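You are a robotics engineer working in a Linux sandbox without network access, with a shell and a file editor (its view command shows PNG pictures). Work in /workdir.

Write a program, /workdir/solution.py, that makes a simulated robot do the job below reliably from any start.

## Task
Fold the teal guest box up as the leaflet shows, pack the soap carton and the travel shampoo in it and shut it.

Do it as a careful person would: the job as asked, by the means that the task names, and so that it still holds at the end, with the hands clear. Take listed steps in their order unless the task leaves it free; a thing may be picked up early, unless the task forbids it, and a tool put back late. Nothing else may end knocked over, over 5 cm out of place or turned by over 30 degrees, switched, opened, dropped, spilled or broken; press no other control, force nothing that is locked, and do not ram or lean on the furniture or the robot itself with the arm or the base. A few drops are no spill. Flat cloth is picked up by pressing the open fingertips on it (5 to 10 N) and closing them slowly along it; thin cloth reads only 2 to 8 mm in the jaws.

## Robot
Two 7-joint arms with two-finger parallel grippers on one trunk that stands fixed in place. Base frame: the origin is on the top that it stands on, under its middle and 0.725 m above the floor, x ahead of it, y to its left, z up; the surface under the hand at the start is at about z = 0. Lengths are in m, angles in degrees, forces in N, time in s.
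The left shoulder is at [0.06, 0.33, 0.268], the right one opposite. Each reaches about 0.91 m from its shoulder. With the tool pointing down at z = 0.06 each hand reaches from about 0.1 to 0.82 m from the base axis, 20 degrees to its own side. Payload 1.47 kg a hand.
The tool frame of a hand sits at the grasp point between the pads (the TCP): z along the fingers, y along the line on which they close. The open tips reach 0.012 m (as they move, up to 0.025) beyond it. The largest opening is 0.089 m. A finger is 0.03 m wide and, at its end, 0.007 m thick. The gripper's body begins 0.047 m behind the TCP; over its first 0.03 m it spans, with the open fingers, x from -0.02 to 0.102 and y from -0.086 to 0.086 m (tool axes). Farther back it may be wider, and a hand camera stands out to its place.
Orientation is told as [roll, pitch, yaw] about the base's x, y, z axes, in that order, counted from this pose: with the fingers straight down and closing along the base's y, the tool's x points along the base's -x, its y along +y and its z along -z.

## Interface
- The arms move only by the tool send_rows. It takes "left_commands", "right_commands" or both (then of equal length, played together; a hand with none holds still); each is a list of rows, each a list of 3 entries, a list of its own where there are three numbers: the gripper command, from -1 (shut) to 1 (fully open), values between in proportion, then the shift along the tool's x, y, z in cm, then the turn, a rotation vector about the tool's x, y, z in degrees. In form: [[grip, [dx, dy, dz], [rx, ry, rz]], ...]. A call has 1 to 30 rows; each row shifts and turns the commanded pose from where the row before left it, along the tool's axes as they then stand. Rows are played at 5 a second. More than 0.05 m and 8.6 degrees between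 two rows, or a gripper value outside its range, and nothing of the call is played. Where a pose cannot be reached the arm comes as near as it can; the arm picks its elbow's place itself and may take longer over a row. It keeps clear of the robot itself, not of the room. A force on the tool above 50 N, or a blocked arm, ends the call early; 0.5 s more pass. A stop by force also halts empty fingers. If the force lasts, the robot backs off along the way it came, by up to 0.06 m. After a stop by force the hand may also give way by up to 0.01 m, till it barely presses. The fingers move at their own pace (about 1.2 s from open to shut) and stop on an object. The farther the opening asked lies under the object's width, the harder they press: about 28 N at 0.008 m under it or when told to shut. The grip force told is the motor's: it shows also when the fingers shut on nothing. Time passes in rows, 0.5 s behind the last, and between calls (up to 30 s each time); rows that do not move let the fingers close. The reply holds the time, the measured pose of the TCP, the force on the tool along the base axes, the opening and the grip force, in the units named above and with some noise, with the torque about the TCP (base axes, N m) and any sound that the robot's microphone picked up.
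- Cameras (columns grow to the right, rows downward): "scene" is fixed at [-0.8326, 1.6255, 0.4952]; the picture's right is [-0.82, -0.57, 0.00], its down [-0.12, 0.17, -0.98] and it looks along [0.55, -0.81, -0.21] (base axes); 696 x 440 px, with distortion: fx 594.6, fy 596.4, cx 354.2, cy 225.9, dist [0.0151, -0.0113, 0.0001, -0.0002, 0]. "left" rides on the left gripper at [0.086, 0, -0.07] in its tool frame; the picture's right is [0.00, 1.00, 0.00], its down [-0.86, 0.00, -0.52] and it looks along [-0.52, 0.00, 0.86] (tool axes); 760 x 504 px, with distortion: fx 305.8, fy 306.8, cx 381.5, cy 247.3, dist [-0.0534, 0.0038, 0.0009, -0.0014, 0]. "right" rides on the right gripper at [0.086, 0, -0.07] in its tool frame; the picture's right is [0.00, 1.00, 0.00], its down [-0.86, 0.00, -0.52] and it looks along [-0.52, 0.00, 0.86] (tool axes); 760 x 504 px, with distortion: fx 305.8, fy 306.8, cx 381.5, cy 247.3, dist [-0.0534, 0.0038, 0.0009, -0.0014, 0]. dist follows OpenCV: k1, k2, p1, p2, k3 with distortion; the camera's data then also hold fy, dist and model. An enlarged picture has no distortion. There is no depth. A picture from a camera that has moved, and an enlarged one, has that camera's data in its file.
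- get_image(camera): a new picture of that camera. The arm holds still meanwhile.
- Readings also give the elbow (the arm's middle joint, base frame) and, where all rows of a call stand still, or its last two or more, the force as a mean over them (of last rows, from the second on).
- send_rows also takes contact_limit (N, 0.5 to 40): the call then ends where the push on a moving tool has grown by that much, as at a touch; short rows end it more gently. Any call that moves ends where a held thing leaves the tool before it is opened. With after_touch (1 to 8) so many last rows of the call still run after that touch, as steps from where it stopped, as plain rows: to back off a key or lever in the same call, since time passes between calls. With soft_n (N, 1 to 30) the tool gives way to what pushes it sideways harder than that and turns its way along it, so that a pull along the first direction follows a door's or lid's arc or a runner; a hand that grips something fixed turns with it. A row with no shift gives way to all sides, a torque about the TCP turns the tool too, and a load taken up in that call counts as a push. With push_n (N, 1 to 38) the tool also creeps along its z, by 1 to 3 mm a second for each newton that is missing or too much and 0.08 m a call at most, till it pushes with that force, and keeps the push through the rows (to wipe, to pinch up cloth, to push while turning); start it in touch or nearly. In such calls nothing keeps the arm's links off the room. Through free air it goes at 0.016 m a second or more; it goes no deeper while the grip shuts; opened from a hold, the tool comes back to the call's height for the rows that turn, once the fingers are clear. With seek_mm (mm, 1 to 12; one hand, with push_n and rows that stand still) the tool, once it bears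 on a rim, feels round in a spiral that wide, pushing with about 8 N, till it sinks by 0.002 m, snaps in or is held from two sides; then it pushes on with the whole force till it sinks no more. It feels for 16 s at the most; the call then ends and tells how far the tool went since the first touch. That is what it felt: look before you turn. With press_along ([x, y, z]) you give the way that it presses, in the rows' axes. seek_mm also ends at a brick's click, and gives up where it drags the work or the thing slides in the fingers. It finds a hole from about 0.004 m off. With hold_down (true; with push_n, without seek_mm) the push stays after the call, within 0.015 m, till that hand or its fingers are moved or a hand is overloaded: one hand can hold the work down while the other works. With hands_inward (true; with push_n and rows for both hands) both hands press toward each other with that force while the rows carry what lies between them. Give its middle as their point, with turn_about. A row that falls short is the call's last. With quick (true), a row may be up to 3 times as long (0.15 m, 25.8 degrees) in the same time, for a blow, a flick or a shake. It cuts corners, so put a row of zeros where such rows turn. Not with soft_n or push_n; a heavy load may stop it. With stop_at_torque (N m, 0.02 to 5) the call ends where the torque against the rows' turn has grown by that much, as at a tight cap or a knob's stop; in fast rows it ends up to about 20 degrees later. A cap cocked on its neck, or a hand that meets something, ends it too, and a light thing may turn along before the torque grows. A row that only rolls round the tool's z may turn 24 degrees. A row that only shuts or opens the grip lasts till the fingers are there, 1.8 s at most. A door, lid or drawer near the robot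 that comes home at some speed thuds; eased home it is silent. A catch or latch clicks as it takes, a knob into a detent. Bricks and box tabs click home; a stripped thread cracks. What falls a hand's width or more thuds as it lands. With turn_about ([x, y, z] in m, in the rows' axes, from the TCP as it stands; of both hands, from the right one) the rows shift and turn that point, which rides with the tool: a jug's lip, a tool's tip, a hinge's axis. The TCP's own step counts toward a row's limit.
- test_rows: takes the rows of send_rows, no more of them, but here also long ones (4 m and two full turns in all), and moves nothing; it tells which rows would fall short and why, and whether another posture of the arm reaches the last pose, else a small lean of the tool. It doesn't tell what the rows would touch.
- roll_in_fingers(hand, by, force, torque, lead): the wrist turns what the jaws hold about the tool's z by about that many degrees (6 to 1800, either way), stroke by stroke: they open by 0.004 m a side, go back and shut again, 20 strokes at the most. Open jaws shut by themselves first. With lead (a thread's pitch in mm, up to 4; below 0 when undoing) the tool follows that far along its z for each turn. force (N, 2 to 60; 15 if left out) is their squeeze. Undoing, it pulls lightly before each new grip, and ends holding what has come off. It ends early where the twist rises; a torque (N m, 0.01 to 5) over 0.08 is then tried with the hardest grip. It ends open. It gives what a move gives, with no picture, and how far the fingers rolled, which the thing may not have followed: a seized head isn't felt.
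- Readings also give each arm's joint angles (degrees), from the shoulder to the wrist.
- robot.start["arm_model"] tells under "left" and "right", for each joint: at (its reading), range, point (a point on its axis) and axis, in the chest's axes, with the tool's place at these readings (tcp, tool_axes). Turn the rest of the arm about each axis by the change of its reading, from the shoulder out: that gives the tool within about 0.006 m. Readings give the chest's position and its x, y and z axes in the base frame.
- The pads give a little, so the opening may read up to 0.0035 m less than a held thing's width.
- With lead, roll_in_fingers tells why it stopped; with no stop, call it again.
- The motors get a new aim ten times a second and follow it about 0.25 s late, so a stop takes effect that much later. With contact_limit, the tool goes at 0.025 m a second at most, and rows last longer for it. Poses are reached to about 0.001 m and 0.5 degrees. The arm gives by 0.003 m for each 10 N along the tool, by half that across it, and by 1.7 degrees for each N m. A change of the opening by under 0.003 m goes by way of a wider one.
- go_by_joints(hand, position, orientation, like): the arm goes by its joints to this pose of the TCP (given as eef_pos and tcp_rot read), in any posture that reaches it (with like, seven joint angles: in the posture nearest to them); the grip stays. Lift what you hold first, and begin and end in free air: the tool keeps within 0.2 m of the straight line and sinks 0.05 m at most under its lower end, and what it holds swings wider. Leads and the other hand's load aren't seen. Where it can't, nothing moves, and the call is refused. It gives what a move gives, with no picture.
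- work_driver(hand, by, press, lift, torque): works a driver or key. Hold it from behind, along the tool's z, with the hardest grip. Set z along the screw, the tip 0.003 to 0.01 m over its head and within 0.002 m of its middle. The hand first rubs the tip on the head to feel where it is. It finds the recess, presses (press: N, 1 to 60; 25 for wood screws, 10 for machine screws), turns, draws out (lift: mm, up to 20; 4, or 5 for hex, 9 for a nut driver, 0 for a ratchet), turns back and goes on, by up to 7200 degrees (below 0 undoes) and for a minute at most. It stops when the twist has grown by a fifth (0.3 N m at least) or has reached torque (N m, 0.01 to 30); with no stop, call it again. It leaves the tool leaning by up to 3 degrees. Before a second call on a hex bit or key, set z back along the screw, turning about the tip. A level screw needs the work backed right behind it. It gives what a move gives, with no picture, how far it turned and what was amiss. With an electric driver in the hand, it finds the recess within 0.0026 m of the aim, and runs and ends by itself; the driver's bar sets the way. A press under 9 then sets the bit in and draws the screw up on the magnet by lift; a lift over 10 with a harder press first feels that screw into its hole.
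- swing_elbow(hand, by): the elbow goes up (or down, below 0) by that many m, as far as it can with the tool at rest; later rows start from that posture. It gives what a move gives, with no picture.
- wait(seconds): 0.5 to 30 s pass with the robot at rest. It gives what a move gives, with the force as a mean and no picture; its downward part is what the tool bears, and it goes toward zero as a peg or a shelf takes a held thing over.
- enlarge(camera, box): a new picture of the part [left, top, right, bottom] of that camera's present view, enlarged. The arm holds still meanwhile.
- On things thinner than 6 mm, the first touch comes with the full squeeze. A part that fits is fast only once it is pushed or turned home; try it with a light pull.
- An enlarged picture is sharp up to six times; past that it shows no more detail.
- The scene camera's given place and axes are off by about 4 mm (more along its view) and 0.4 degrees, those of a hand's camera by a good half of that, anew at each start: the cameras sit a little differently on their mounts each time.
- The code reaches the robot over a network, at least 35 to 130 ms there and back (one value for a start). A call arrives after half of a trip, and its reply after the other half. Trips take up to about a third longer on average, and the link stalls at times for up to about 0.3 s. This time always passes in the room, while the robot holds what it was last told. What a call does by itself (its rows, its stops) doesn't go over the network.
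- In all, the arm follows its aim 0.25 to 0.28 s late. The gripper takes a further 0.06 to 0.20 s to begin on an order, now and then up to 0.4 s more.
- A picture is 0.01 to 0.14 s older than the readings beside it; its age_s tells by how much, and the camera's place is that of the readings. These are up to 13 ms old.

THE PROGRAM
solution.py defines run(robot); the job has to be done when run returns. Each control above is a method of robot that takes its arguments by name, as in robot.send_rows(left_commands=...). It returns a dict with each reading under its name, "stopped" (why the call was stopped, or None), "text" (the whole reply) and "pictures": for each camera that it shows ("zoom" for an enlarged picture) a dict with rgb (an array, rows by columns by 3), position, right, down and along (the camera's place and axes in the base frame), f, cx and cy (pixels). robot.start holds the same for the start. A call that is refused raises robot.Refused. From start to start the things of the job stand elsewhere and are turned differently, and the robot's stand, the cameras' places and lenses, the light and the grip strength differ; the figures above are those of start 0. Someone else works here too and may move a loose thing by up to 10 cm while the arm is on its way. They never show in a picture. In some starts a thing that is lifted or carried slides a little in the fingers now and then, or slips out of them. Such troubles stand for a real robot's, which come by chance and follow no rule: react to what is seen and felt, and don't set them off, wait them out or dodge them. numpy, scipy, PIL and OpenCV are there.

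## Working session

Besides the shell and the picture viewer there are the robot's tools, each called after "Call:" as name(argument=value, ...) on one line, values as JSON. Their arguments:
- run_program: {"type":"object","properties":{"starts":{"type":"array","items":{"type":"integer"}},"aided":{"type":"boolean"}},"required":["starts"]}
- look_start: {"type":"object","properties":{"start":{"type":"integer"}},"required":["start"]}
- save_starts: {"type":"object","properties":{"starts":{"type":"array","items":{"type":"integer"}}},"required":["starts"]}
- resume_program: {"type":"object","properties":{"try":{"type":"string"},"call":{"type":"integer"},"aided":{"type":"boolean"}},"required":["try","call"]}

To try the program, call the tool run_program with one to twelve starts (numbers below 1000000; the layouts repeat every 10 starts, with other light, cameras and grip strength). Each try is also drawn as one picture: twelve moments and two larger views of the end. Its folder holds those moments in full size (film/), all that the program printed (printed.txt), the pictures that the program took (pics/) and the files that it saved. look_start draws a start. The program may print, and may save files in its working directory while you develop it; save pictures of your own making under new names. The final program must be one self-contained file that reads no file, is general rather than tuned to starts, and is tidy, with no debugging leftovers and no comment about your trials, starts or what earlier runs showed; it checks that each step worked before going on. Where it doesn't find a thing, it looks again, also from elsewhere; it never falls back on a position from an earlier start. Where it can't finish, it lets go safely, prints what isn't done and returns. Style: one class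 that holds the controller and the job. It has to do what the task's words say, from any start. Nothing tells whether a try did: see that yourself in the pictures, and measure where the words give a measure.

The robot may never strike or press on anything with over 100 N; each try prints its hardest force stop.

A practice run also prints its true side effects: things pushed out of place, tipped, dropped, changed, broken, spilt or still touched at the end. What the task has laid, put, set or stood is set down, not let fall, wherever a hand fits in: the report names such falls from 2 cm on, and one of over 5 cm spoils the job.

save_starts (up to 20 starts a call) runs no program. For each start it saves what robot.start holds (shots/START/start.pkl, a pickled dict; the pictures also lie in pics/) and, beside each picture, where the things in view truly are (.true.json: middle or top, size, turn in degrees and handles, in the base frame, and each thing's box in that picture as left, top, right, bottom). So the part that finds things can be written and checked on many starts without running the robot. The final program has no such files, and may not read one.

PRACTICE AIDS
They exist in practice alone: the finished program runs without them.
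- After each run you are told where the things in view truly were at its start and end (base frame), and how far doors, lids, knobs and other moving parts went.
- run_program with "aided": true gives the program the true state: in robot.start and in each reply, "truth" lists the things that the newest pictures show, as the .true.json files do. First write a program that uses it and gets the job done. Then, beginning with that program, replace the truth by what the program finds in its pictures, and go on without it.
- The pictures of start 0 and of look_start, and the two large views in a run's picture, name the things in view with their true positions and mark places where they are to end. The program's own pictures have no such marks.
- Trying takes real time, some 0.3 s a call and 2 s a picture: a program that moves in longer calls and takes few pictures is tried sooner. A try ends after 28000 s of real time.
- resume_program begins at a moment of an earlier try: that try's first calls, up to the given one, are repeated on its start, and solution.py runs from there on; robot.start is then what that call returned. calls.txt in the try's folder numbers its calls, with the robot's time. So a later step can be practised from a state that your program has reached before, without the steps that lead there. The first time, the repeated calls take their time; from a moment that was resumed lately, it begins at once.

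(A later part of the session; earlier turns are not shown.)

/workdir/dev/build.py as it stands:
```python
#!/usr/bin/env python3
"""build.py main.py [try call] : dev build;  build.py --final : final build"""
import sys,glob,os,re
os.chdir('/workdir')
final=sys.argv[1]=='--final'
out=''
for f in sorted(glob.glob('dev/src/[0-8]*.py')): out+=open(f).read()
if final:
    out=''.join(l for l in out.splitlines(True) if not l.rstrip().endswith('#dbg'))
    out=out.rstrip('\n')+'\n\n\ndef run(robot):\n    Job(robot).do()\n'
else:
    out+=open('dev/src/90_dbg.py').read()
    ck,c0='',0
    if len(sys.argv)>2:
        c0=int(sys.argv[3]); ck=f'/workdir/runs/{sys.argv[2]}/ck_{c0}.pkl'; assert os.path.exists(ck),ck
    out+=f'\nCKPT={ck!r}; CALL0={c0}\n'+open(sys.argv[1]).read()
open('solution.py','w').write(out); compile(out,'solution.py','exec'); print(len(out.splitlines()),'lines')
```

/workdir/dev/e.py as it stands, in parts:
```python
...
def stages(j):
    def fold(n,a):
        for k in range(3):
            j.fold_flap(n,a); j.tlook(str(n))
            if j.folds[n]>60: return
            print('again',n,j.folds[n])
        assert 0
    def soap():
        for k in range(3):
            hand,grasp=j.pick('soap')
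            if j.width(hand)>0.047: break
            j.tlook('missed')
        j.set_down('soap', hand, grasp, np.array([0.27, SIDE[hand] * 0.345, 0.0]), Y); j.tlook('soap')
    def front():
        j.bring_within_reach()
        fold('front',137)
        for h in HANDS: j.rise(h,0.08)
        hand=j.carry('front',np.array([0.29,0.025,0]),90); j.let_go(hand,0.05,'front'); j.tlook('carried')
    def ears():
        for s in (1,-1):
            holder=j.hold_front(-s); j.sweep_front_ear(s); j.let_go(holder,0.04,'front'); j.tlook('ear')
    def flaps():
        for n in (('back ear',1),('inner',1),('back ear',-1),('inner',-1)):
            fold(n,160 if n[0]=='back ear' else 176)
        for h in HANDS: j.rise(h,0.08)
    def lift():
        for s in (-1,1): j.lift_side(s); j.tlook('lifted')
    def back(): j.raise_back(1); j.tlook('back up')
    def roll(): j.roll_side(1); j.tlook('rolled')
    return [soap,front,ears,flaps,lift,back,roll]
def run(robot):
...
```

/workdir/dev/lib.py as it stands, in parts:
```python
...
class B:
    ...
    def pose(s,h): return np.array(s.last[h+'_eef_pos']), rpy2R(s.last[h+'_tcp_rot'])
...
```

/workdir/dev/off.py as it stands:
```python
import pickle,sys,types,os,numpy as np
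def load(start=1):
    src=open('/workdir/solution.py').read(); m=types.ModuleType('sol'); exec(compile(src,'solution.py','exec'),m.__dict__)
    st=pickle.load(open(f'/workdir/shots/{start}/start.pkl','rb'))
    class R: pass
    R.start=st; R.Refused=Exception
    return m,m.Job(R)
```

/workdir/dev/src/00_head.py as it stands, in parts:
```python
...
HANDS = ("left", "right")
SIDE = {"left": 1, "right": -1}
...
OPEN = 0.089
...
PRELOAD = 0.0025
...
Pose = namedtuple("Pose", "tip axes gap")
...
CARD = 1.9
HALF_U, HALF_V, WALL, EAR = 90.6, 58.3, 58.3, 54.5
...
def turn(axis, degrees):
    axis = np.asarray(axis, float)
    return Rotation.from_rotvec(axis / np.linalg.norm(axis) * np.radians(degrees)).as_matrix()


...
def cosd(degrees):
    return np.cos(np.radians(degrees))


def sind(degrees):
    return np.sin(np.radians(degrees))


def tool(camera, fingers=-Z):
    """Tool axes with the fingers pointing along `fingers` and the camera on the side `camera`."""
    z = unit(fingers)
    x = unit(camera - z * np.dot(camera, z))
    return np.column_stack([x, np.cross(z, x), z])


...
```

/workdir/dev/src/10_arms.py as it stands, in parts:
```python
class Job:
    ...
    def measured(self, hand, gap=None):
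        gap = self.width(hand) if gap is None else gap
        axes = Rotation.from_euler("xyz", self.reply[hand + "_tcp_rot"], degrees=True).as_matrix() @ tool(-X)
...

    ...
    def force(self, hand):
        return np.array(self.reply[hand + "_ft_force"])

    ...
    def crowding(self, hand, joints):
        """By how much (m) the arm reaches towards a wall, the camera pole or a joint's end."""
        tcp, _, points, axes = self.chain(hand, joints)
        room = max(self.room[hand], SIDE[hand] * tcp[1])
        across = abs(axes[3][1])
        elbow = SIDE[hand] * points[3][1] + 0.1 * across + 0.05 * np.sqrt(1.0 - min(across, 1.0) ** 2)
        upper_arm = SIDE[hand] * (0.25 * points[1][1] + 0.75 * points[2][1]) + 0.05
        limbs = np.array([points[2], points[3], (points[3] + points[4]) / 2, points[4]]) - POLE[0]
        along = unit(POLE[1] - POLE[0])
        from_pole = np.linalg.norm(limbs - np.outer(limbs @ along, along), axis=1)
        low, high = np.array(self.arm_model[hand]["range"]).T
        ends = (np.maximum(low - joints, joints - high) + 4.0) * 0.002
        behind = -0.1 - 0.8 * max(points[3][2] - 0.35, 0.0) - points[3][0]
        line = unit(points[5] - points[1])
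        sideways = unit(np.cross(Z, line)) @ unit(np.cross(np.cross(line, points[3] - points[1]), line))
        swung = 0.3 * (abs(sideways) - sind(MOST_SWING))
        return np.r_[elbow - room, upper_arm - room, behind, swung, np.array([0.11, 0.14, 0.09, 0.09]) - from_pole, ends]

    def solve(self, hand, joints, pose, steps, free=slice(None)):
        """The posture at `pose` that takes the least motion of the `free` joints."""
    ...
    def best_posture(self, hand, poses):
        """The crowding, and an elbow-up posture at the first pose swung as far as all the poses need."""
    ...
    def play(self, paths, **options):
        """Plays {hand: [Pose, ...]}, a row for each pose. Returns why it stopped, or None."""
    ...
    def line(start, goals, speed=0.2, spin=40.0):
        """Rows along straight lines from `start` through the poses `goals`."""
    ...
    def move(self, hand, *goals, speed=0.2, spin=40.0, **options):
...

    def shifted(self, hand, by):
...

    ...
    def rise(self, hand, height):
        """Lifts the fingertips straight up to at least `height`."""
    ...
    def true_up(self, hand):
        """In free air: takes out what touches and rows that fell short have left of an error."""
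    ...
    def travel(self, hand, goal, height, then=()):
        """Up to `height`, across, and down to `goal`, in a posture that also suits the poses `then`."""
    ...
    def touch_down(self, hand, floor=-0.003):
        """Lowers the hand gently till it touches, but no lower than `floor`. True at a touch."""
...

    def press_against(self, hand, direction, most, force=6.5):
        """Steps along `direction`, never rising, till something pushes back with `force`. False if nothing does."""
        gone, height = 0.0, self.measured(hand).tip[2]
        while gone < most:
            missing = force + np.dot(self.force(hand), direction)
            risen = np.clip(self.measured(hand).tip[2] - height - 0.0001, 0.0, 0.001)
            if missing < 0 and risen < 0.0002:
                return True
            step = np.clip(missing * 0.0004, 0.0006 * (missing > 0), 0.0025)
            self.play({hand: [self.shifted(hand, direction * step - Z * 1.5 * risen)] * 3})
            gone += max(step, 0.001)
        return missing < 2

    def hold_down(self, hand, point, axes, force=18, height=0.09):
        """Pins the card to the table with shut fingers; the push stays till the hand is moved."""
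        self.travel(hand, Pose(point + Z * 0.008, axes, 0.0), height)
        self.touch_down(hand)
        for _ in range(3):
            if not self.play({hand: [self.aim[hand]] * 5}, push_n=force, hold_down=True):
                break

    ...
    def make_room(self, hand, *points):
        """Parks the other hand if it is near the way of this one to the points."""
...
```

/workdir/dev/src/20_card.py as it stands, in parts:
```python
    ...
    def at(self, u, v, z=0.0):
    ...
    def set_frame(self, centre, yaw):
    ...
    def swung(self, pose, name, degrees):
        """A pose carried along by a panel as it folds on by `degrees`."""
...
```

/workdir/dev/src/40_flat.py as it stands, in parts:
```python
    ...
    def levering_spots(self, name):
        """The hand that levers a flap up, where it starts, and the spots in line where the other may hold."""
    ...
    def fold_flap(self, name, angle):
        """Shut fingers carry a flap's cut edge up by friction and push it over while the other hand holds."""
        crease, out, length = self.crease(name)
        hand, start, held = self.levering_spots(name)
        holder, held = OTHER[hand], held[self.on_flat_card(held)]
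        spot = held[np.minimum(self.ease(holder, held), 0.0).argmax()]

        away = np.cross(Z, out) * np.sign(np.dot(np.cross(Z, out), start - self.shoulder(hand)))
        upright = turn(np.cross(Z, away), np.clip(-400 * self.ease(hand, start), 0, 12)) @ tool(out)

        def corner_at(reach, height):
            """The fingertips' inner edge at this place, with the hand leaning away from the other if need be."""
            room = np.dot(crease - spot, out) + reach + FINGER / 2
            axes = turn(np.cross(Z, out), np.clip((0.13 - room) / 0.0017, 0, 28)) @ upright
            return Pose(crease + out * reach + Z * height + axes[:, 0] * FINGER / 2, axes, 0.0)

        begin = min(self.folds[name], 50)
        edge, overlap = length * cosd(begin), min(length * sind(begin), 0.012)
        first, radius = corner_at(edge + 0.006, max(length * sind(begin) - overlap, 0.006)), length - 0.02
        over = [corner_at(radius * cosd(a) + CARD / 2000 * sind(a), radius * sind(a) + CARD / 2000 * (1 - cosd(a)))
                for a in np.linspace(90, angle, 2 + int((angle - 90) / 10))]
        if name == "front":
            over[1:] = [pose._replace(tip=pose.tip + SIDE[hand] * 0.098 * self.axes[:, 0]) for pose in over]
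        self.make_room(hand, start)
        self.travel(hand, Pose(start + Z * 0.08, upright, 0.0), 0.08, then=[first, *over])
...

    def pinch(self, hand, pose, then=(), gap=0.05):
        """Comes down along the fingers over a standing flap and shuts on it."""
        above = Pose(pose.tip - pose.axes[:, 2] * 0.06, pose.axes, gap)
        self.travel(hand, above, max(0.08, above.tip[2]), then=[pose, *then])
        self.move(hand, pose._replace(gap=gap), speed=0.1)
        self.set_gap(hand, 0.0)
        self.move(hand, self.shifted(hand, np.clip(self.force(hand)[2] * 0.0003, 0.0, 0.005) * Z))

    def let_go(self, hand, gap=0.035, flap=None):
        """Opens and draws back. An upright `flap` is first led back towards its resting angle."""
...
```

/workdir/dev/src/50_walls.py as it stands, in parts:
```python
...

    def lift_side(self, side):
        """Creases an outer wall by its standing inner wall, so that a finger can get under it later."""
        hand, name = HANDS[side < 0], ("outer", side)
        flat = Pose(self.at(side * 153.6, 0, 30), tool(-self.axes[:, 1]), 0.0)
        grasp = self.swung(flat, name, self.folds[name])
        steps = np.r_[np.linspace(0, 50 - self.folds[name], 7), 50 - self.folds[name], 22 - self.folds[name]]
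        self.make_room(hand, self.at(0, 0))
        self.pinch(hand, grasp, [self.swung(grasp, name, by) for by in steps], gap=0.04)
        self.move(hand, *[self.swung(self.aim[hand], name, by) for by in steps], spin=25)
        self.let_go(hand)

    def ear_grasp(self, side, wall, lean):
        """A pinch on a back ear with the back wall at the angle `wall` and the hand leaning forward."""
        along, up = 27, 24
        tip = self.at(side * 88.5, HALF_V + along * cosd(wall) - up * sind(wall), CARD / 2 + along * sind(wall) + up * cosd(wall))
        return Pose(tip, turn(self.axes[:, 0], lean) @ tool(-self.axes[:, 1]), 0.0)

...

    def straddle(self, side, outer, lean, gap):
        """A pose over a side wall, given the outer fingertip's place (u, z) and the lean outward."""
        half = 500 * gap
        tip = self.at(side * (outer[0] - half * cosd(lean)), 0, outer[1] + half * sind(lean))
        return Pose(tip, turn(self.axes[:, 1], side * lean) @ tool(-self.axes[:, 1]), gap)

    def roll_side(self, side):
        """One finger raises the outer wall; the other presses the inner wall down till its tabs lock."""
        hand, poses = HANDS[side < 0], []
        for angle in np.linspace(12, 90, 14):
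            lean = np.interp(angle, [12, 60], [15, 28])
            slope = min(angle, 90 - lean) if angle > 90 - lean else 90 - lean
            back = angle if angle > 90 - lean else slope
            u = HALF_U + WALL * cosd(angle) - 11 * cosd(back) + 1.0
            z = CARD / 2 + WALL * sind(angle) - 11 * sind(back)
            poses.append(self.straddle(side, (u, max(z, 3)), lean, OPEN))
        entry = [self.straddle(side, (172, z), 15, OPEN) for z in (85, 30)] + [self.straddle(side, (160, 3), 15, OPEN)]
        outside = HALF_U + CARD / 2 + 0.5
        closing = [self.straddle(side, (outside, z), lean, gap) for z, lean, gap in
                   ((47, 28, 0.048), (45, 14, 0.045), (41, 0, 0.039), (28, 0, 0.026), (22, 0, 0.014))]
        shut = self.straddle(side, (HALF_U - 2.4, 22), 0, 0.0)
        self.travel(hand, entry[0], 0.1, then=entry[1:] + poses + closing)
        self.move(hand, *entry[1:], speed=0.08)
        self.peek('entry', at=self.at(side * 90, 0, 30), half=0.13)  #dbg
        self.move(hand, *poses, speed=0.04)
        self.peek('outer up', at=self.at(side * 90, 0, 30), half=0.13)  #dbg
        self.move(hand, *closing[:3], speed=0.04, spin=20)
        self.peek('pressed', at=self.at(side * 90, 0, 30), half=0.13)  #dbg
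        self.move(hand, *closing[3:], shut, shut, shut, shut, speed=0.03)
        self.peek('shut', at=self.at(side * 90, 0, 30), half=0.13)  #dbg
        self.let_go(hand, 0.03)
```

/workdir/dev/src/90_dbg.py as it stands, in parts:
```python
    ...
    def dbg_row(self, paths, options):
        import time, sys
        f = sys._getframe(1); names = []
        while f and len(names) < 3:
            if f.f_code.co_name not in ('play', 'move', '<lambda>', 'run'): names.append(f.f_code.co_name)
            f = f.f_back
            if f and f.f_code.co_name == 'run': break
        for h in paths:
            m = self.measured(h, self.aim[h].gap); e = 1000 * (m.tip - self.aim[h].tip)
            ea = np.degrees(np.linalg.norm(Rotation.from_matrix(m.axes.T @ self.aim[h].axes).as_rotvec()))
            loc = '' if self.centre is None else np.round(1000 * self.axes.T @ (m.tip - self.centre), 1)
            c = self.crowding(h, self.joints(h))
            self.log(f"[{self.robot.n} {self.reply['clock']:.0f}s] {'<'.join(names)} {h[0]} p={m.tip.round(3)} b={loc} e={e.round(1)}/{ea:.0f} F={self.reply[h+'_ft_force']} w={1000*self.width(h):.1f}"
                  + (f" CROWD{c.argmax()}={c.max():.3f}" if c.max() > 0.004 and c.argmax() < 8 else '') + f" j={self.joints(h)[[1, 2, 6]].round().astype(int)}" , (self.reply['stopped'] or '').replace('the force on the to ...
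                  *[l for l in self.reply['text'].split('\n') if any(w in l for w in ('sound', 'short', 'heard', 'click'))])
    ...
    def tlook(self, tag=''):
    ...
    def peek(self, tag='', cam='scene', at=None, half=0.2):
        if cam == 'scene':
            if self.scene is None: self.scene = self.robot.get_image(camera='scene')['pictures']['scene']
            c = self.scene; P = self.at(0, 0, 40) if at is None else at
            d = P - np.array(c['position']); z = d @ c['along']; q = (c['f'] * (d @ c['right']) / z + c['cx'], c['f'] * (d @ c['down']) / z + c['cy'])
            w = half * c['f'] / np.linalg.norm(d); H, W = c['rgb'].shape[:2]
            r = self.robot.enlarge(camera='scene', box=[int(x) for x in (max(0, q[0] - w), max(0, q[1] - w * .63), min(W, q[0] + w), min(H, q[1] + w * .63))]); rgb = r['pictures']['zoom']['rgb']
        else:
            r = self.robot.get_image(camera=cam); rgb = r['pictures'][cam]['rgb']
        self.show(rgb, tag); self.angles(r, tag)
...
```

```bash
cd /workdir && python3 - <<'EOF'
p='dev/src/10_arms.py'; s=open(p).read()
a=s.index('    def press_against'); b=s.index('    def hold_down')
s=s[:a]+'''    def press_against(self, hand, direction, most, force=6.0):
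        """Steps along the table till an edge pushes back with `force`. False if none does within `most`."""
        gone, table = 0.0, self.measured(hand).tip[2]
        while gone < most:
            bearing, risen = max(self.force(hand)[2], 0.0), self.measured(hand).tip[2] - table
            missing = force + np.dot(self.force(hand), direction) + 0.5 * bearing
            if missing < 0 and risen < 0.0006:
                return True
            step = np.clip(missing * 0.0004, 0.0006 * (missing > 0), 0.0025)
            sink = min(risen, 0.001) if risen >= 0.0006 else -0.0003 * max(bearing - 3.5, 0.0)
            self.play({hand: [self.shifted(hand, direction * step - Z * sink)] * 3})
            gone += max(step, 0.001)
        return missing < 2

'''+s[b:]
s=s.replace('''        return np.r_[elbow - room, upper_arm - room, behind, swung, np.array([0.11, 0.14, 0.09, 0.09]) - from_pole, ends]''',
'''        folded = 0.22 - np.linalg.norm((points[5] - points[0])[:2])
        return np.r_[elbow - room, upper_arm - room, behind, swung, [0.11, 0.14, 0.09, 0.09] - from_pole, folded, ends]''')
open(p,'w').write(s)
p='dev/src/40_flat.py'; s=open(p).read()
a=s.index('        begin = min(self.folds[name], 50)'); b=s.index('    def pinch(self')
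s=s[:a]+'''        outside, radius = corner_at(length + 0.006, 0.006), length - 0.02
        rising = [corner_at(length * cosd(35), 0.012), corner_at(length * cosd(62), length * sind(62) - 0.009)]
        over = [corner_at(radius * cosd(a) + CARD / 2000 * sind(a), radius * sind(a) + CARD / 2000 * (1 - cosd(a)))
                for a in np.linspace(90, angle, 2 + int((angle - 90) / 10))]
        if name == "front":
            over[1:] = [pose._replace(tip=pose.tip + SIDE[hand] * 0.098 * self.axes[:, 0]) for pose in over]
        self.make_room(hand, start)
        self.travel(hand, outside._replace(tip=outside.tip + Z * 0.07), 0.08, then=[outside, *over])
        if np.linalg.norm(self.aim[holder].tip - spot) > 0.01:
            self.hold_down(holder, spot, tool(SIDE[holder] * Y))
        self.move(hand, outside)
        if self.folds[name] < 12:
            self.touch_down(hand, floor=-0.002)
            if self.press_against(hand, -out, 0.022):
                offset = self.aim[hand].tip - corner_at(length - PRELOAD, 0.0).tip
                arc = [corner_at((length - PRELOAD) * cosd(a), (length - PRELOAD) * sind(a)) for a in np.r_[1.5:20:1.5, 20:65:3]]
                self.play({hand: [pose._replace(tip=pose.tip + offset) for pose in arc]})
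                self.move(hand, corner_at(length * 0.8, length), corner_at(length + 0.01, length * 0.7), speed=0.1)
            self.rise(hand, 0.03)
            self.peek('levered', at=crease, half=0.13)  #dbg
            self.move(hand, outside, speed=0.1)
        if not self.move(hand, *rising, *over, over[-1], over[-1], speed=0.05):
            self.peek('pushed', at=crease, half=0.13)  #dbg
            self.move(hand, *over[-2::-1], speed=0.08)
        self.move(hand, corner_at(length * 0.8, length * 0.8), outside._replace(tip=outside.tip + Z * 0.07), speed=0.12)

'''+s[b:]
s=s.replace("Shut fingers carry a flap's cut edge up by friction and push it over while the other hand holds.","Shut fingers lift a flap's cut edge by friction, get under it and push it over; the other hand holds.")
open(p,'w').write(s)
p='dev/src/50_walls.py'; s=open(p).read()
s=s.replace("        self.make_room(hand, self.at(0, 0))\n","")
a=s.index('    def ear_grasp'); b=s.index('    def straddle')
s=s[:a]+'''    def ear_grasp(self, side, wall, lean, camera):
        """A pinch on a back ear with the back wall at the angle `wall` and the hand leaning forward."""
        along, up = 27, 26
        tip = self.at(side * 88.5, HALF_V + along * cosd(wall) - up * sind(wall), CARD / 2 + along * sind(wall) + up * cosd(wall))
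        return Pose(tip, turn(self.axes[:, 0], lean) @ tool(camera * self.axes[:, 1]), 0.0)

    def raise_back(self, side):
        """Swings the back wall up by its ears, hand over hand. The hand opposite `side` keeps hold."""
        first, second = HANDS[side < 0], HANDS[side > 0]
        lower = [self.ear_grasp(side, wall, wall - 5, 1) for wall in range(0, 46, 5)]
        upper = [self.ear_grasp(-side, wall, wall - 63, -1) for wall in range(45, 91, 5)]
        self.make_room(first, self.at(0, 0))
        self.pinch(first, lower[0], lower, gap=0.035)
        self.move(first, *lower[1:], spin=20)
        self.peek('back45')  #dbg
        self.pinch(second, upper[0], upper, gap=0.035)
        self.let_go(first)
        self.rise(first, 0.12)
        self.move(second, *upper[1:], spin=20)

'''+s[b:]
open(p,'w').write(s)
p='dev/e.py'; s=open(p).read()
s=s.replace("        for s in (-1,1): j.lift_side(s); j.tlook('lifted')","        j.lift_side(1); j.tlook('lifted')")
s=s.replace("flaps,lift,back,roll]","flaps,back,lift,roll]")
s=s.replace("            j.fold_flap(n,a); j.tlook(str(n))\n","            j.fold_flap(n,a); j.tlook(str(n)); j.true_up(j.levering_spots(n)[0])\n")
open(p,'w').write(s)
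p='dev/src/90_dbg.py'; s=open(p).read()
s=s.replace("c.argmax() < 8","c.argmax() < 9")
open(p,'w').write(s)
EOF
python3 dev/build.py dev/e.py
cat > /tmp/t1.py <<'EOF'
import sys; sys.path.insert(0,'/workdir/dev')
from off import load
import numpy as np
np.set_printoptions(precision=3,suppress=True,linewidth=200)
m,j=load(1); j.set_frame([0.29,0.025],90)
def rep(tag,hand,poses):
    path=[poses[0]]+j.line(poses[0],poses[1:]); c,q=j.best_posture(hand,path); qq=q; mx=None
    for p in path:
        qq=j.solve(hand,qq,p,2); cc=j.crowding(hand,qq); mx=cc if mx is None else np.maximum(mx,cc)
    print(tag,hand,round(c,3),q.round(),qq.round(),mx.argmax())
for side in (1,-1):
    hand=m.HANDS[side<0]
    rep('lower',hand,[j.ear_grasp(side,w,w-5,1) for w in range(0,46,5)])
    rep('upper',hand,[j.ear_grasp(side,w,w-63,-1) for w in range(45,91,5)])
    rep('roll',hand,[j.straddle(side,(172,85),15,.089),j.straddle(side,(160,3),15,.089),j.straddle(side,(92,47),28,.089),j.straddle(side,(92,41),0,.039),j.straddle(side,(92,22),0,.014)])
EOF
python3 /tmp/t1.py
```

```text
866 lines
lower left 0.028 [   8.  -38.   67.  169.   53.   39. -156.] [ -26.   20.   59.  139.    6.   64. -148.] 8
upper left 0.037 [ 98. -30. -45. 171. -65.  40. 110.] [132. -37. -99. 144. -24.  56.  56.] 8
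roll left 0.018 [-20. -46.  53. 165.  61.  59. -15.] [-33. -36.  85. 155.  56.  44.   4.] 8
lower right -0.003 [  12.  -20.   60.  164.   27.   27. -134.] [  -1.   19.   41.  133.   14.   64. -148.] 8
upper right 0.008 [ 49. -14.  15. 165. -33.  23.  94.] [ 55.  10. -13. 138.  24.  56.  24.] 8
roll right -0.005 [-11. -36.  53. 161.  58.  49.  -4.] [-38. -23.  93. 150.  41.  36.  20.] 8
```

```bash
cd /workdir && sed -i 's/folded = 0.22 - np.linalg.norm((points\[5\] - points\[0\])\[:2\])/folded = 0.205 - np.linalg.norm((points[6] - points[0])[:2])/' dev/src/10_arms.py && python3 dev/build.py dev/e.py && python3 /tmp/t1.py && python3 -c "
import pickle;s=pickle.load(open('shots/1/start.pkl','rb'));print(s['arm_model']['left']['range'])"
```

```text
866 lines
lower left -0.008 [  58.  -21.    0.  173.  -10.   26. -113.] [  62.   12.  -28.  138.   28.   70. -166.] 12
upper left -0.006 [ 57. -24.   0. 174. -39.  24.  92.] [ 77.   6. -41. 144.  24.  56.  18.] 12
roll left -0.014 [ 31. -31.   0. 169.  22.  36.  13.] [ 32.  -7.  12. 160.   3.  27.  41.] 12
lower right -0.006 [  50.  -12.   15.  165.   -3.   25. -112.] [  45.   15.   -6.  132.   27.   69. -159.] 0
upper right -0.009 [ 29. -17.  38. 167. -18.  21.  83.] [ 35.  10.   7. 138.  20.  55.  27.] 0
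roll right -0.012 [  4. -28.  38. 162.  47.  40.   4.] [-13.  -1.  63. 153.   1.  28.  49.] 0
[[-175.0, 175.0], [-116.0, 118.0], [-175.0, 175.0], [-3.0, 181.0], [-175.0, 175.0], [-95.0, 178.0], [-175.0, 175.0]]
```

Call:
run_program(starts=[7], aided=true)

```text
start 7: the program ran to its end; ended at 414 s after 245 calls; force stops 0; side effects: guestbox left back ear is still touched; guestbox right inner is still touched; picture: runs/031_start7/film.png
truly, at the start (base frame, m): teal guest box middle [0.161, -0.031, 0.001], turned 97.0 degrees; soap carton middle [0.205, -0.251, 0.014], turned 101.0 degrees; teal guest box inside top [0.157, -0.031, 0.002], turned 97.0 degrees; travel shampoo middle [0.242, 0.413, 0.011], turned 156.0 degrees; teal guest box left front ear middle [0.26, -0.134, 0.001], turned to -0.0 degrees (shut 90.0, open 0.0); teal guest box right front ear middle [0.233, 0.093, 0.001], turned to -0.0 degrees (shut 90.0, open 0.0); teal guest box front wall middle [0.248, -0.021, 0.001], turned to 0.0 degrees (shut 90.0, open 0.0); teal guest box left wall top middle [0.178, -0.181, 0.001], turned to -0.0 degrees (shut 90.0, open 0.0); teal guest box left outer wall middle [0.175, -0.15, 0.001], turned to 0.0 degrees (shut 90.0, open 0.0); teal guest box left inner wall middle [0.182, -0.212, 0.001], turned to -0.0 degrees (shut 90.0, open 0.0); teal guest box right inner wall middle [0.14, 0.15, 0.001], turned to -0.0 degrees (shut 90.0, open 0.0); teal guest box right wall top middle [0.144, 0.119, 0.001], turned to -0.0 degrees (shut 90.0, open 0.0); teal guest box right outer wall middle [0.147, 0.088, 0.001], turned to -0.0 degrees (shut 90.0, open 0.0); teal guest box left back ear middle [0.089, -0.154, 0.001],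 turned to -0.0 degrees (shut 90.0, open 0.0)
truly, at the end (base frame, m): teal guest box middle [0.292, 0.026, 0.001], turned 88.0 degrees; soap carton middle [0.27, -0.346, 0.012], turned -90.0 degrees; teal guest box inside top [0.288, 0.026, 0.002], turned 88.0 degrees; travel shampoo middle [0.242, 0.413, 0.011], turned 156.0 degrees; teal guest box left back ear middle [0.257, -0.061, 0.029], turned to 90.9 degrees (shut 90.0, open 0.0); teal guest box right inner wall middle [0.295, 0.129, 0.06], turned to 106.7 degrees (shut 90.0, open 0.0); teal guest box right wall top middle [0.296, 0.154, 0.048], turned to 1.5 degrees (shut 90.0, open 0.0); teal guest box left outer wall middle [0.289, -0.094, 0.002], turned to 0.7 degrees (shut 90.0, open 0.0); teal guest box right outer wall middle [0.295, 0.135, 0.024], turned to 51.5 degrees (shut 90.0, open 0.0); teal guest box right back ear middle [0.262, 0.115, 0.029], turned to 90.2 degrees (shut 90.0, open 0.0); teal guest box right front ear middle [0.338, 0.119, 0.035], turned to 76.0 degrees (shut 90.0, open 0.0); teal guest box left front ear middle [0.332, -0.063, 0.035], turned to 92.3 degrees (shut 90.0, open 0.0); teal guest box left inner wall middle [0.288, -0.125, 0.031], turned to 85.8 degrees (shut 90.0, open 0.0); teal guest box left wall top middle [0.288, -0.125, 0.002], turned to 8.9 degrees (shut 90.0, open 0.0); teal guest box left lid wing middle [0.191, -0.075, 0.104], turned to 0.3 degrees (shut 90.0, open 0.0); teal guest box back wall middle [0.233, 0.028, 0.03], turned to 88.9 degrees (shut 90.0, open 0.0)
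truly, parts that move: teal guest box left front ear turns from 90 (shut) to 0 (open) degrees: -0 at the start, -0.1 to 170 on the way, 92.3 at the end; teal guest box right front ear turns from 90 (shut) to 0 (open) degrees: -0 at the start, -0 to 172 on the way, 76 at the end; teal guest box front wall turns from 90 (shut) to 0 (open) degrees: 0 at the start, 0 to 136.6 on the way, 71.3 at the end; teal guest box left wall top turns from 90 (shut) to 0 (open) degrees: -0 at the start, -0 to 23.2 on the way, 8.9 at the end; teal guest box left outer wall turns from 90 (shut) to 0 (open) degrees: 0 at the start, 0 to 2.4 on the way, 0.7 at the end; teal guest box left inner wall turns from 90 (shut) to 0 (open) degrees: -0 at the start, -0 to 155.6 on the way, 85.8 at the end; teal guest box right inner wall turns from 90 (shut) to 0 (open) degrees: -0 at the start, -0 to 155.9 on the way, 106.7 at the end; teal guest box right wall top turns from 90 (shut) to 0 (open) degrees: -0 at the start, -4.3 to 21 on the way, 1.5 at the end
ck soap 13; ck front 59; ck ears 97; ck flaps 202; ck back 221; [227 388s] lift_side<lift l p=[0.294 0.151 0.062] b=[124.1   h, approached as far as the arm can: row 11 (row 11: the arm would meet the other arm; short by 0.006 m and 4.0 degrees)
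[229 391s] let_go<lift_side<lift l p=[0.293 0.149 0.065] b=[ ach, approached as far as the arm can: row 1 (row 1: the arm would meet the other arm; short by 0.017 m and 0.0 degrees)
ck lift 230; ck roll 245;
```

```bash
cd /workdir && L=runs/031_start7/log.txt; f(){ grep -E "^(\[|   <)($1)[ >]" $L | cut -c1-175 | sed 's/p=\[[^]]*\] //; s/<fold_flap<fold//; s/<fold<[a-z]*//'; echo; }; grep levered $L | cut -c1-150; f "20[5-9]|21[0-9]|22[0-9]|23[0-9]|24[0-9]" | grep -v "travel\|true_up"; ls runs/031_start7/*.png
```

```text
   <35> levered: box=[0.161, -0.03, 0.001] yaw=96.0 tilt=0 FW=27
   <113> levered: box=[0.288, 0.028, 0.001] yaw=90.0 tilt=0 LFE=93 RBE=29
   <137> levered: box=[0.289, 0.028, 0.001] yaw=90.0 tilt=0 FW=71 LFE=93 RBE=90 RFE=92 RIW=25
   <163> levered: box=[0.289, 0.027, 0.001] yaw=90.0 tilt=0 LBE=30 RBE=90 RFE=92 RIW=85 RWT=7
   <192> levered: box=[0.29, 0.026, 0.001] yaw=90.0 tilt=0 FW=71 LBE=86 LFE=93 LIW=23 RBE=90 RFE=92 RIW=85 RWT=7
[206 344s] pinch<raise_back<back l b=[88.9 84.8 27.1] e=[0.5 0.3 0.1]/0 F=[-0.6, 0.1, -0.3] w=35.0 j=[ -27   45 -142] 
[207 347s] set_gap<pinch<raise_back l b=[88.2 85.8 27.2] e=[-0.5 -0.3  0.3]/0 F=[0.1, 0.6, 4.0] w=2.1 j=[ -27   45 -142] 
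[208 347s] pinch<raise_back<back l b=[88.9 85.  28.2] e=[0.3 0.3 0.1]/0 F=[-0.1, -0.3, -0.4] w=2.1 j=[ -28   45 -142] 
[209 352s] raise_back<back l b=[88.  58.3 39.8] e=[ 0.7 -0.5  1.4]/0 F=[-0.8, 0.2, 0.9] w=2.1 j=[  12   26 -158] 
   <210> back45: box=[0.29, 0.025, 0.002] yaw=89.0 tilt=1 BW=44 FW=71 LIW=86 LWT=9 L=-50 RBE=90 RFE=92 RIW=84 RWT=7
[214 360s] pinch<raise_back<back r b=[-88.6  58.   36.5] e=[ 1.  -0.1 -1.9]/0 F=[0.4, 1.2, 0.1] w=34.8 j=[-30  75  52] 
[215 363s] set_gap<pinch<raise_back r b=[-88.4  58.5  38.8] e=[0.5 0.1 0.3]/0 F=[-0.5, -0.7, 0.4] w=2.2 j=[-31  74  51] 
[216 364s] pinch<raise_back<back r b=[-88.4  58.5  38.8] e=[0.5 0.1 0.2]/0 F=[-0.8, -1.1, 0.7] w=2.2 j=[-31  74  51] 
[217 366s] set_gap<let_go<raise_back l b=[88.  58.2 39.6] e=[ 0.8 -0.5  1.2]/0 F=[0.7, 0.2, -0.3] w=34.9 j=[  12   26 -158] 
[218 367s] let_go<raise_back<back l b=[88.8 21.6 85. ] e=[-1.2  0.3  0.6]/0 F=[-0.6, -0.9, 0.1] w=34.9 j=[  10   24 -158] 
[219 368s] rise<raise_back<back l b=[ 89.1  21.4 120.7] e=[-0.9  0.6  0.7]/0 F=[0.7, -0.4, 0.4] w=34.9 j=[   6   25 -158] 
[220 372s] raise_back<back r b=[-87.4  33.2  28.3] e=[-0.8  1.1  0.3]/0 F=[-0.8, 0.2, 1.8] w=2.2 j=[16 56 39] 
   <221> back up: box=[0.291, 0.027, 0.001] yaw=89.0 tilt=0 BW=89 LBE=90 LFE=92 LIW=86 LWT=9 L=-40 RBE=90 RFE=92 RIW=84
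[224 382s] pinch<lift_side<lift l b=[152.9   2.1  29.7] e=[-2.1 -0.6 -0.4]/0 F=[0.5, 0.0, 0.0] w=39.9 j=[-18  32  18] 
[225 384s] set_gap<pinch<lift_side l b=[152.8   0.4  30. ] e=[-0.4 -0.7 -0.1]/0 F=[0.4, 0.9, 2.8] w=2.0 j=[-19  32  18] 
[226 385s] pinch<lift_side<lift l b=[153.1   0.5  30.1] e=[-0.5 -0.4 -0.8]/0 F=[0.2, 1.2, 1.2] w=2.0 j=[-19  32  18] 
[227 388s] lift_side<lift l b=[124.1  -0.4  61.7] e=[  0.1 -13.7   9.5]/15 F=[-0.9, 1.6, -0.7] w=2.0 j=[12 58 75]  left hand out of reach, approached as 
[228 390s] set_gap<let_go<lift_side l b=[124.9   0.3  62.5] e=[ -0.6 -13.   10.2]/15 F=[-0.6, -0.5, 0.4] w=35.1 j=[12 58 75] 
[229 391s] let_go<lift_side<lift l b=[122.4   0.1  65.4] e=[  0.    7.  -42.5]/15 F=[-0.1, -0.7, -0.4] w=35.1 j=[12 58 75]  left hand out of reach, appro
   <230> lifted: box=[0.291, 0.027, 0.001] yaw=89.0 tilt=0 BW=89 LBE=90 LFE=92 LIW=86 LWT=9 RBE=90 RFE=92 RIW=85 ROW=14 RWT=7
[235 399s] roll_side<roll l b=[117.5  -0.4  13.7] e=[ 0.4  0.4 -0.8]/0 F=[0.5, -0.1, 0.6] w=88.7 j=[ -8  44 -18] 
   <236> entry: box=[0.291, 0.027, 0.001] yaw=89.0 tilt=0 BW=89 LBE=90 LFE=92 LIW=86 LWT=9 RBE=90 RFE=92 RIW=89 ROW=11 RWT=7
[237 403s] roll_side<roll l b=[52.6  1.4 69.8] e=[-1.4  0.3  0.6]/0 F=[0.8, 1.3, -0.2] w=88.7 j=[-19  41 -22] 
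   <238> outer up: box=[0.291, 0.027, 0.001] yaw=89.0 tilt=0 BW=89 LBE=91 LFE=92 LIW=86 LWT=9 RBE=90 RFE=92 RIW=70 ROW=88 RWT=6
[239 407s] roll_side<roll l b=[66.9 -1.9 45.7] e=[ 1.8 -5.7  4.7]/1 F=[-5.2, -7.5, 12.5] w=57.2 j=[-19  64  21] 
   <240> pressed: box=[0.294, 0.028, 0.001] yaw=88.0 tilt=0 BW=88 LBE=91 LFE=92 LIW=86 LWT=9 RBE=90 RFE=114 RIW=103 ROW=88 RWT=-4
[241 410s] roll_side<roll l b=[84.9 -4.7 27.8] e=[ 4.6 -3.4  5.8]/1 F=[2.5, -3.6, 12.3] w=59.4 j=[-15  66  21] 
   <242> shut: box=[0.294, 0.029, 0.001] yaw=89.0 tilt=0 BW=88 LBE=90 LFE=92 LIW=86 LWT=9 RBE=90 RFE=83 RIW=103 ROW=71
[243 413s] set_gap<let_go<roll_side l b=[88.  -1.3 24.1] e=[ 1.3 -0.2  2.1]/0 F=[1.7, 2.4, 6.2] w=50.4 j=[-15  67  22] 
[244 414s] let_go<roll_side<roll l b=[86.6 -1.8 60.2] e=[  1.8  -1.6 -21.8]/1 F=[1.4, -1.0, 3.0] w=30.4 j=[-24  58  18] row 3 (left hand): the held thing
   <245> rolled: box=[0.292, 0.026, 0.001] yaw=88.0 tilt=0 BW=89 LBE=91 LFE=92 LIW=86 LWT=9 RBE=90 RFE=76 RIW=107 ROW=52

runs/031_start7/film.png
runs/031_start7/sheet0.png
runs/031_start7/sheet1.png
runs/031_start7/sheet2.png
```

View /workdir/runs/031_start7/sheet2.png

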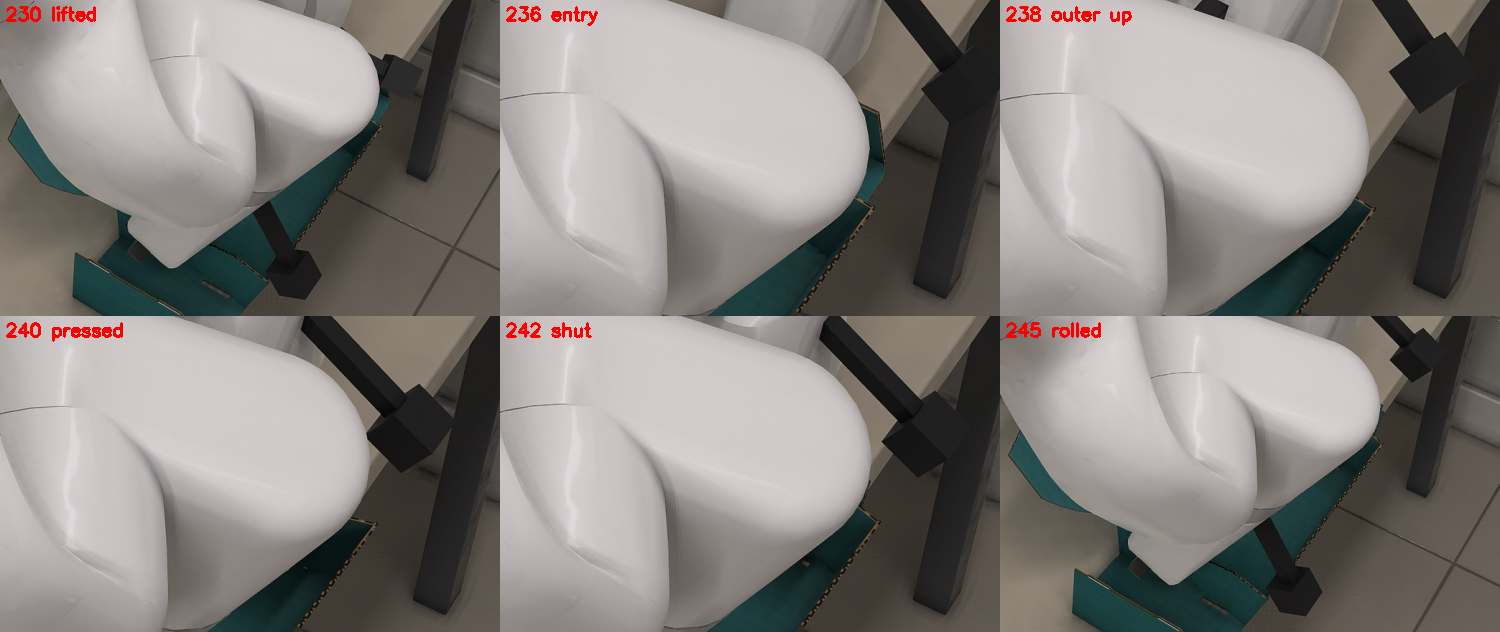

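```bash
cd /workdir && python3 - <<'EOF'
p='dev/src/50_walls.py'; s=open(p).read()
a=s.index('    def lift_side'); b=s.index('    def ear_grasp')
s=s[:a]+'''    def lift_side(self, side):
        """Creases an outer wall by its standing inner wall, so that a finger can get under it later."""
        hand, name = HANDS[side < 0], ("outer", side)
        flat = Pose(self.at(side * 153.6, 0, 30), tool(-self.axes[:, 1]), 0.0)

        def raised(angle, tilt):
            corner = self.swung(Pose(self.at(side * 153.6, 0, CARD / 2), flat.axes, 0.0), name, angle).tip
            axes = self.swung(flat, name, tilt).axes
            return Pose(corner - axes[:, 2] * 0.029, axes, 0.0)

        poses = [raised(angle, min(angle, 27)) for angle in (self.folds[name], 10, 20, 30, 42, 42, 42, 30, 18)]
        self.pinch(hand, poses[0], poses, gap=0.04)
        self.move(hand, *poses[1:], spin=25)
        self.let_go(hand)

'''+s[b:]
s=s.replace("((47, 28, 0.048), (45, 14, 0.045), (41, 0, 0.039), (28, 0, 0.026), (22, 0, 0.014))]","((56, 33, OPEN), (56, 33, 0.046), (50, 16, 0.043), (43, 0, 0.039), (32, 0, 0.026), (28, 0, 0.014))]")
s=s.replace("shut = self.straddle(side, (HALF_U - 2.4, 22), 0, 0.0)","shut = self.straddle(side, (HALF_U - 2.4, 28), 0, 0.0)")
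a=s.index("        self.peek('entry'")
s=s[:a]+'''        self.peek('entry', hand)  #dbg
        self.move(hand, *poses[:5], speed=0.04)
        self.peek('p5', hand)  #dbg
        self.move(hand, *poses[5:10], speed=0.04)
        self.peek('p10', hand)  #dbg
        self.move(hand, *poses[10:], speed=0.04)
        self.peek('outer up', hand)  #dbg
        for pose in closing:
            self.move(hand, pose, pose, pose, speed=0.03, spin=20)
            self.peek('closing', hand)  #dbg
        self.move(hand, shut, shut, shut, shut, speed=0.03)
        self.peek('shut', hand)  #dbg
        self.let_go(hand, 0.03)
'''
open(p,'w').write(s)
p='dev/src/90_dbg.py'; s=open(p).read()
s=s.replace("rgb = r['pictures'][cam]['rgb']","rgb = r['pictures'][cam]['rgb'][70:400, 120:640]")
open(p,'w').write(s)
EOF
python3 dev/build.py dev/e.py 031_start7 221
```

```text
875 lines
```

Call:
resume_program(try="031_start7", call=221, aided=true)

```text
start 7: the program crashed; ended at 366 s after 1 calls; force stops 1, the hardest at 50 N; side effects: none; picture: runs/032_start7/film.png
truly, at the start (base frame, m): teal guest box middle [0.161, -0.031, 0.001], turned 97.0 degrees; soap carton middle [0.205, -0.251, 0.014], turned 101.0 degrees; teal guest box inside top [0.157, -0.031, 0.002], turned 97.0 degrees; travel shampoo middle [0.242, 0.413, 0.011], turned 156.0 degrees; teal guest box left front ear middle [0.26, -0.134, 0.001], turned to -0.0 degrees (shut 90.0, open 0.0); teal guest box right front ear middle [0.233, 0.093, 0.001], turned to -0.0 degrees (shut 90.0, open 0.0); teal guest box front wall middle [0.248, -0.021, 0.001], turned to 0.0 degrees (shut 90.0, open 0.0); teal guest box left wall top middle [0.178, -0.181, 0.001], turned to -0.0 degrees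 (shut 90.0, open 0.0); teal guest box left outer wall middle [0.175, -0.15, 0.001], turned to 0.0 degrees (shut 90.0, open 0.0); teal guest box left inner wall middle [0.182, -0.212, 0.001], turned to -0.0 degrees (shut 90.0, open 0.0); teal guest box right inner wall middle [0.14, 0.15, 0.001], turned to -0.0 degrees (shut 90.0, open 0.0); teal guest box right wall top middle [0.144, 0.119, 0.001], turned to -0.0 degrees (shut 90.0, open 0.0); teal guest box right outer wall middle [0.147, 0.088, 0.001], turned to -0.0 degrees (shut 90.0, open 0.0); teal guest box left back ear middle [0.089, -0.154, 0.001], turned to -0.0 degrees (shut 90.0, open 0.0)
truly, at the end (base frame, m): teal guest box middle [0.158, -0.03, 0.001], turned 96.0 degrees; soap carton middle [0.269, -0.346, 0.012], turned -90.0 degrees; teal guest box inside top [0.154, -0.03, 0.002], turned 96.0 degrees; travel shampoo middle [0.242, 0.413, 0.011], turned 156.0 degrees; teal guest box front wall middle [0.244, -0.02, 0.001], turned to 0.1 degrees (shut 90.0, open 0.0); teal guest box left front ear middle [0.256, -0.134, 0.001], turned to 0.0 degrees (shut 90.0, open 0.0); teal guest box left outer wall middle [0.171, -0.149, 0.001], turned to -0.0 degrees (shut 90.0, open 0.0); teal guest box right front ear middle [0.23, 0.094, 0.001], turned to -0.0 degrees (shut 90.0, open 0.0); teal guest box left wall top middle [0.174, -0.18, 0.001], turned to 0.1 degrees (shut 90.0, open 0.0); teal guest box left inner wall middle [0.178, -0.211, 0.001], turned to -0.0 degrees (shut 90.0, open 0.0); teal guest box right outer wall middle [0.144, 0.09, 0.001], turned to 0.0 degrees (shut 90.0, open 0.0); teal guest box right wall top middle [0.141, 0.121, 0.001], turned to 0.0 degrees (shut 90.0, open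 0.0); teal guest box back wall middle [0.071, -0.039, 0.001], turned to -0.1 degrees (shut 90.0, open 0.0); teal guest box right inner wall middle [0.137, 0.151, 0.001], turned to -0.0 degrees (shut 90.0, open 0.0); teal guest box left back ear middle [0.085, -0.153, 0.001], turned to 0.0 degrees (shut 90.0, open 0.0); teal guest box right back ear middle [0.059, 0.074, 0.001], turned to 0.0 degrees (shut 90.0, open 0.0)
truly, parts that move: teal guest box left front ear turns from 90 (shut) to 0 (open) degrees: -0 at the start, -0 to -0 on the way, 0 at the end; teal guest box right front ear turns from 90 (shut) to 0 (open) degrees: -0 at the start, -0 to -0 on the way, -0 at the end; teal guest box front wall turns from 90 (shut) to 0 (open) degrees: 0 at the start, 0 to 0.4 on the way, 0.1 at the end; teal guest box left wall top turns from 90 (shut) to 0 (open) degrees: -0 at the start, -0 to 0.1 on the way, 0.1 at the end; teal guest box left outer wall turns from 90 (shut) to 0 (open) degrees: 0 at the start, 0 to 0 on the way, -0 at the end; teal guest box left inner wall turns from 90 (shut) to 0 (open) degrees: -0 at the start, -0 to -0 on the way, -0 at the end; teal guest box right inner wall turns from 90 (shut) to 0 (open) degrees: -0 at the start, -0 to -0 on the way, -0 at the end; teal guest box right wall top turns from 90 (shut) to 0 (open) degrees: -0 at the start, -0 to -0 on the way, 0 at the end
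Traceback (most recent call last):
  File "solution.py", line 871, in run
    old=j.centre; j.tlook("start"); assert np.linalg.norm(old-j.centre)<0.006, 'diverged'
                                           ^^^^^^^^^^^^^^^^^^^^^^^^^^^^^^^^^^
AssertionError: diverged
```

```bash
cd /workdir; python3 dev/build.py dev/e.py
```

```text
875 lines
```

Call:
run_program(starts=[7], aided=true)

```text
start 7: the program ran to its end; ended at 427 s after 262 calls; force stops 3, the hardest at 58 N; side effects: guestbox left back ear is still touched; picture: runs/033_start7/film.png
truly, at the start (base frame, m): teal guest box middle [0.161, -0.031, 0.001], turned 97.0 degrees; soap carton middle [0.205, -0.251, 0.014], turned 101.0 degrees; teal guest box inside top [0.157, -0.031, 0.002], turned 97.0 degrees; travel shampoo middle [0.242, 0.413, 0.011], turned 156.0 degrees; teal guest box left front ear middle [0.26, -0.134, 0.001], turned to -0.0 degrees (shut 90.0, open 0.0); teal guest box right front ear middle [0.233, 0.093, 0.001], turned to -0.0 degrees (shut 90.0, open 0.0); teal guest box front wall middle [0.248, -0.021, 0.001], turned to 0.0 degrees (shut 90.0, open 0.0); teal guest box left wall top middle [0.178, -0.181, 0.001], turned to -0.0 degrees (shut 90.0, open 0.0); teal guest box left outer wall middle [0.175, -0.15, 0.001], turned to 0.0 degrees (shut 90.0, open 0.0); teal guest box left inner wall middle [0.182, -0.212, 0.001], turned to -0.0 degrees (shut 90.0, open 0.0); teal guest box right inner wall middle [0.14, 0.15, 0.001], turned to -0.0 degrees (shut 90.0, open 0.0); teal guest box right wall top middle [0.144, 0.119, 0.001], turned to -0.0 degrees (shut 90.0, open 0.0); teal guest box right outer wall middle [0.147, 0.088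, 0.001], turned to -0.0 degrees (shut 90.0, open 0.0); teal guest box left back ear middle [0.089, -0.154, 0.001], turned to -0.0 degrees (shut 90.0, open 0.0)
truly, at the end (base frame, m): teal guest box middle [0.3, 0.02, 0.001], turned 86.0 degrees; soap carton middle [0.269, -0.346, 0.012], turned -90.0 degrees; teal guest box inside top [0.296, 0.02, 0.002], turned 86.0 degrees; travel shampoo middle [0.242, 0.413, 0.011], turned 156.0 degrees; teal guest box left back ear middle [0.26, -0.064, 0.03], turned to 94.1 degrees (shut 90.0, open 0.0); teal guest box left outer wall middle [0.292, -0.1, 0.001], turned to 0.6 degrees (shut 90.0, open 0.0); teal guest box left front ear middle [0.336, -0.07, 0.035], turned to 91.5 degrees (shut 90.0, open 0.0); teal guest box left inner wall middle [0.291, -0.131, 0.031], turned to 86.2 degrees (shut 90.0, open 0.0); teal guest box right inner wall middle [0.306, 0.125, 0.069], turned to 85.3 degrees (shut 90.0, open 0.0); teal guest box left wall top middle [0.291, -0.131, 0.002], turned to 8.1 degrees (shut 90.0, open 0.0); teal guest box back wall middle [0.24, 0.024, 0.03], turned to 86.8 degrees (shut 90.0, open 0.0); teal guest box left lid wing middle [0.191, -0.078, 0.102], turned to 0.3 degrees (shut 90.0, open 0.0); teal guest box right wall top middle [0.308, 0.146, 0.05], turned to 4.2 degrees (shut 90.0, open 0.0); teal guest box right lid wing middle [0.204, 0.13, 0.102], turned to 0.3 degrees (shut 90.0, open 0.0); teal guest box right back ear middle [0.271, 0.107, 0.03], turned to 96.8 degrees (shut 90.0, open 0.0); teal guest box right front ear middle [0.347, 0.104, 0.035], turned to 92.9 degrees (shut 90.0, open 0.0)
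truly, parts that move: teal guest box left front ear turns from 90 (shut) to 0 (open) degrees: -0 at the start, -0.4 to 169.5 on the way, 91.5 at the end; teal guest box right front ear turns from 90 (shut) to 0 (open) degrees: -0 at the start, -0.4 to 170.9 on the way, 92.9 at the end; teal guest box front wall turns from 90 (shut) to 0 (open) degrees: 0 at the start, 0 to 137.2 on the way, 71.9 at the end; teal guest box left wall top turns from 90 (shut) to 0 (open) degrees: -0 at the start, -0 to 21.7 on the way, 8.1 at the end; teal guest box left outer wall turns from 90 (shut) to 0 (open) degrees: 0 at the start, 0 to 0.7 on the way, 0.6 at the end; teal guest box left inner wall turns from 90 (shut) to 0 (open) degrees: -0 at the start, -0 to 155.8 on the way, 86.2 at the end; teal guest box right inner wall turns from 90 (shut) to 0 (open) degrees: -0 at the start, -0 to 155.8 on the way, 85.3 at the end; teal guest box right wall top turns from 90 (shut) to 0 (open) degrees: -0 at the start, -3.2 to 21.3 on the way, 4.2 at the end
ck soap 13; ck front 57; ck ears 98; ck flaps 205; ck back 224; ck lift 233; [254 415s] roll_side<roll l p=[0.296 0.093 0.053] b=[66.5 -3 .5  20.9]/3 F=[-2.1, 4.7, 7.4] w=36.4 j=[-20  61  19] row 4 (left hand): the force on the tool passed its limit at 54 N 
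[256 418s] roll_side<roll l p=[0.297 0.094 0.055] b=[67.8 -4 .3  26.8]/3 F=[-1.8, 5.1, 5.2] w=31.3 j=[-20  60  18] row 5 (left hand): the force on the tool passed its limit at 58 N 
[258 421s] roll_side<roll l p=[0.298 0.095 0.057] b=[69.1 -5 .1  29.5]/3 F=[-1.9, 4.8, 7.4] w=24.8 j=[-20  59  18] row 5 (left hand): the force on the tool passed its limit at 58 N 
ck roll 262;
```

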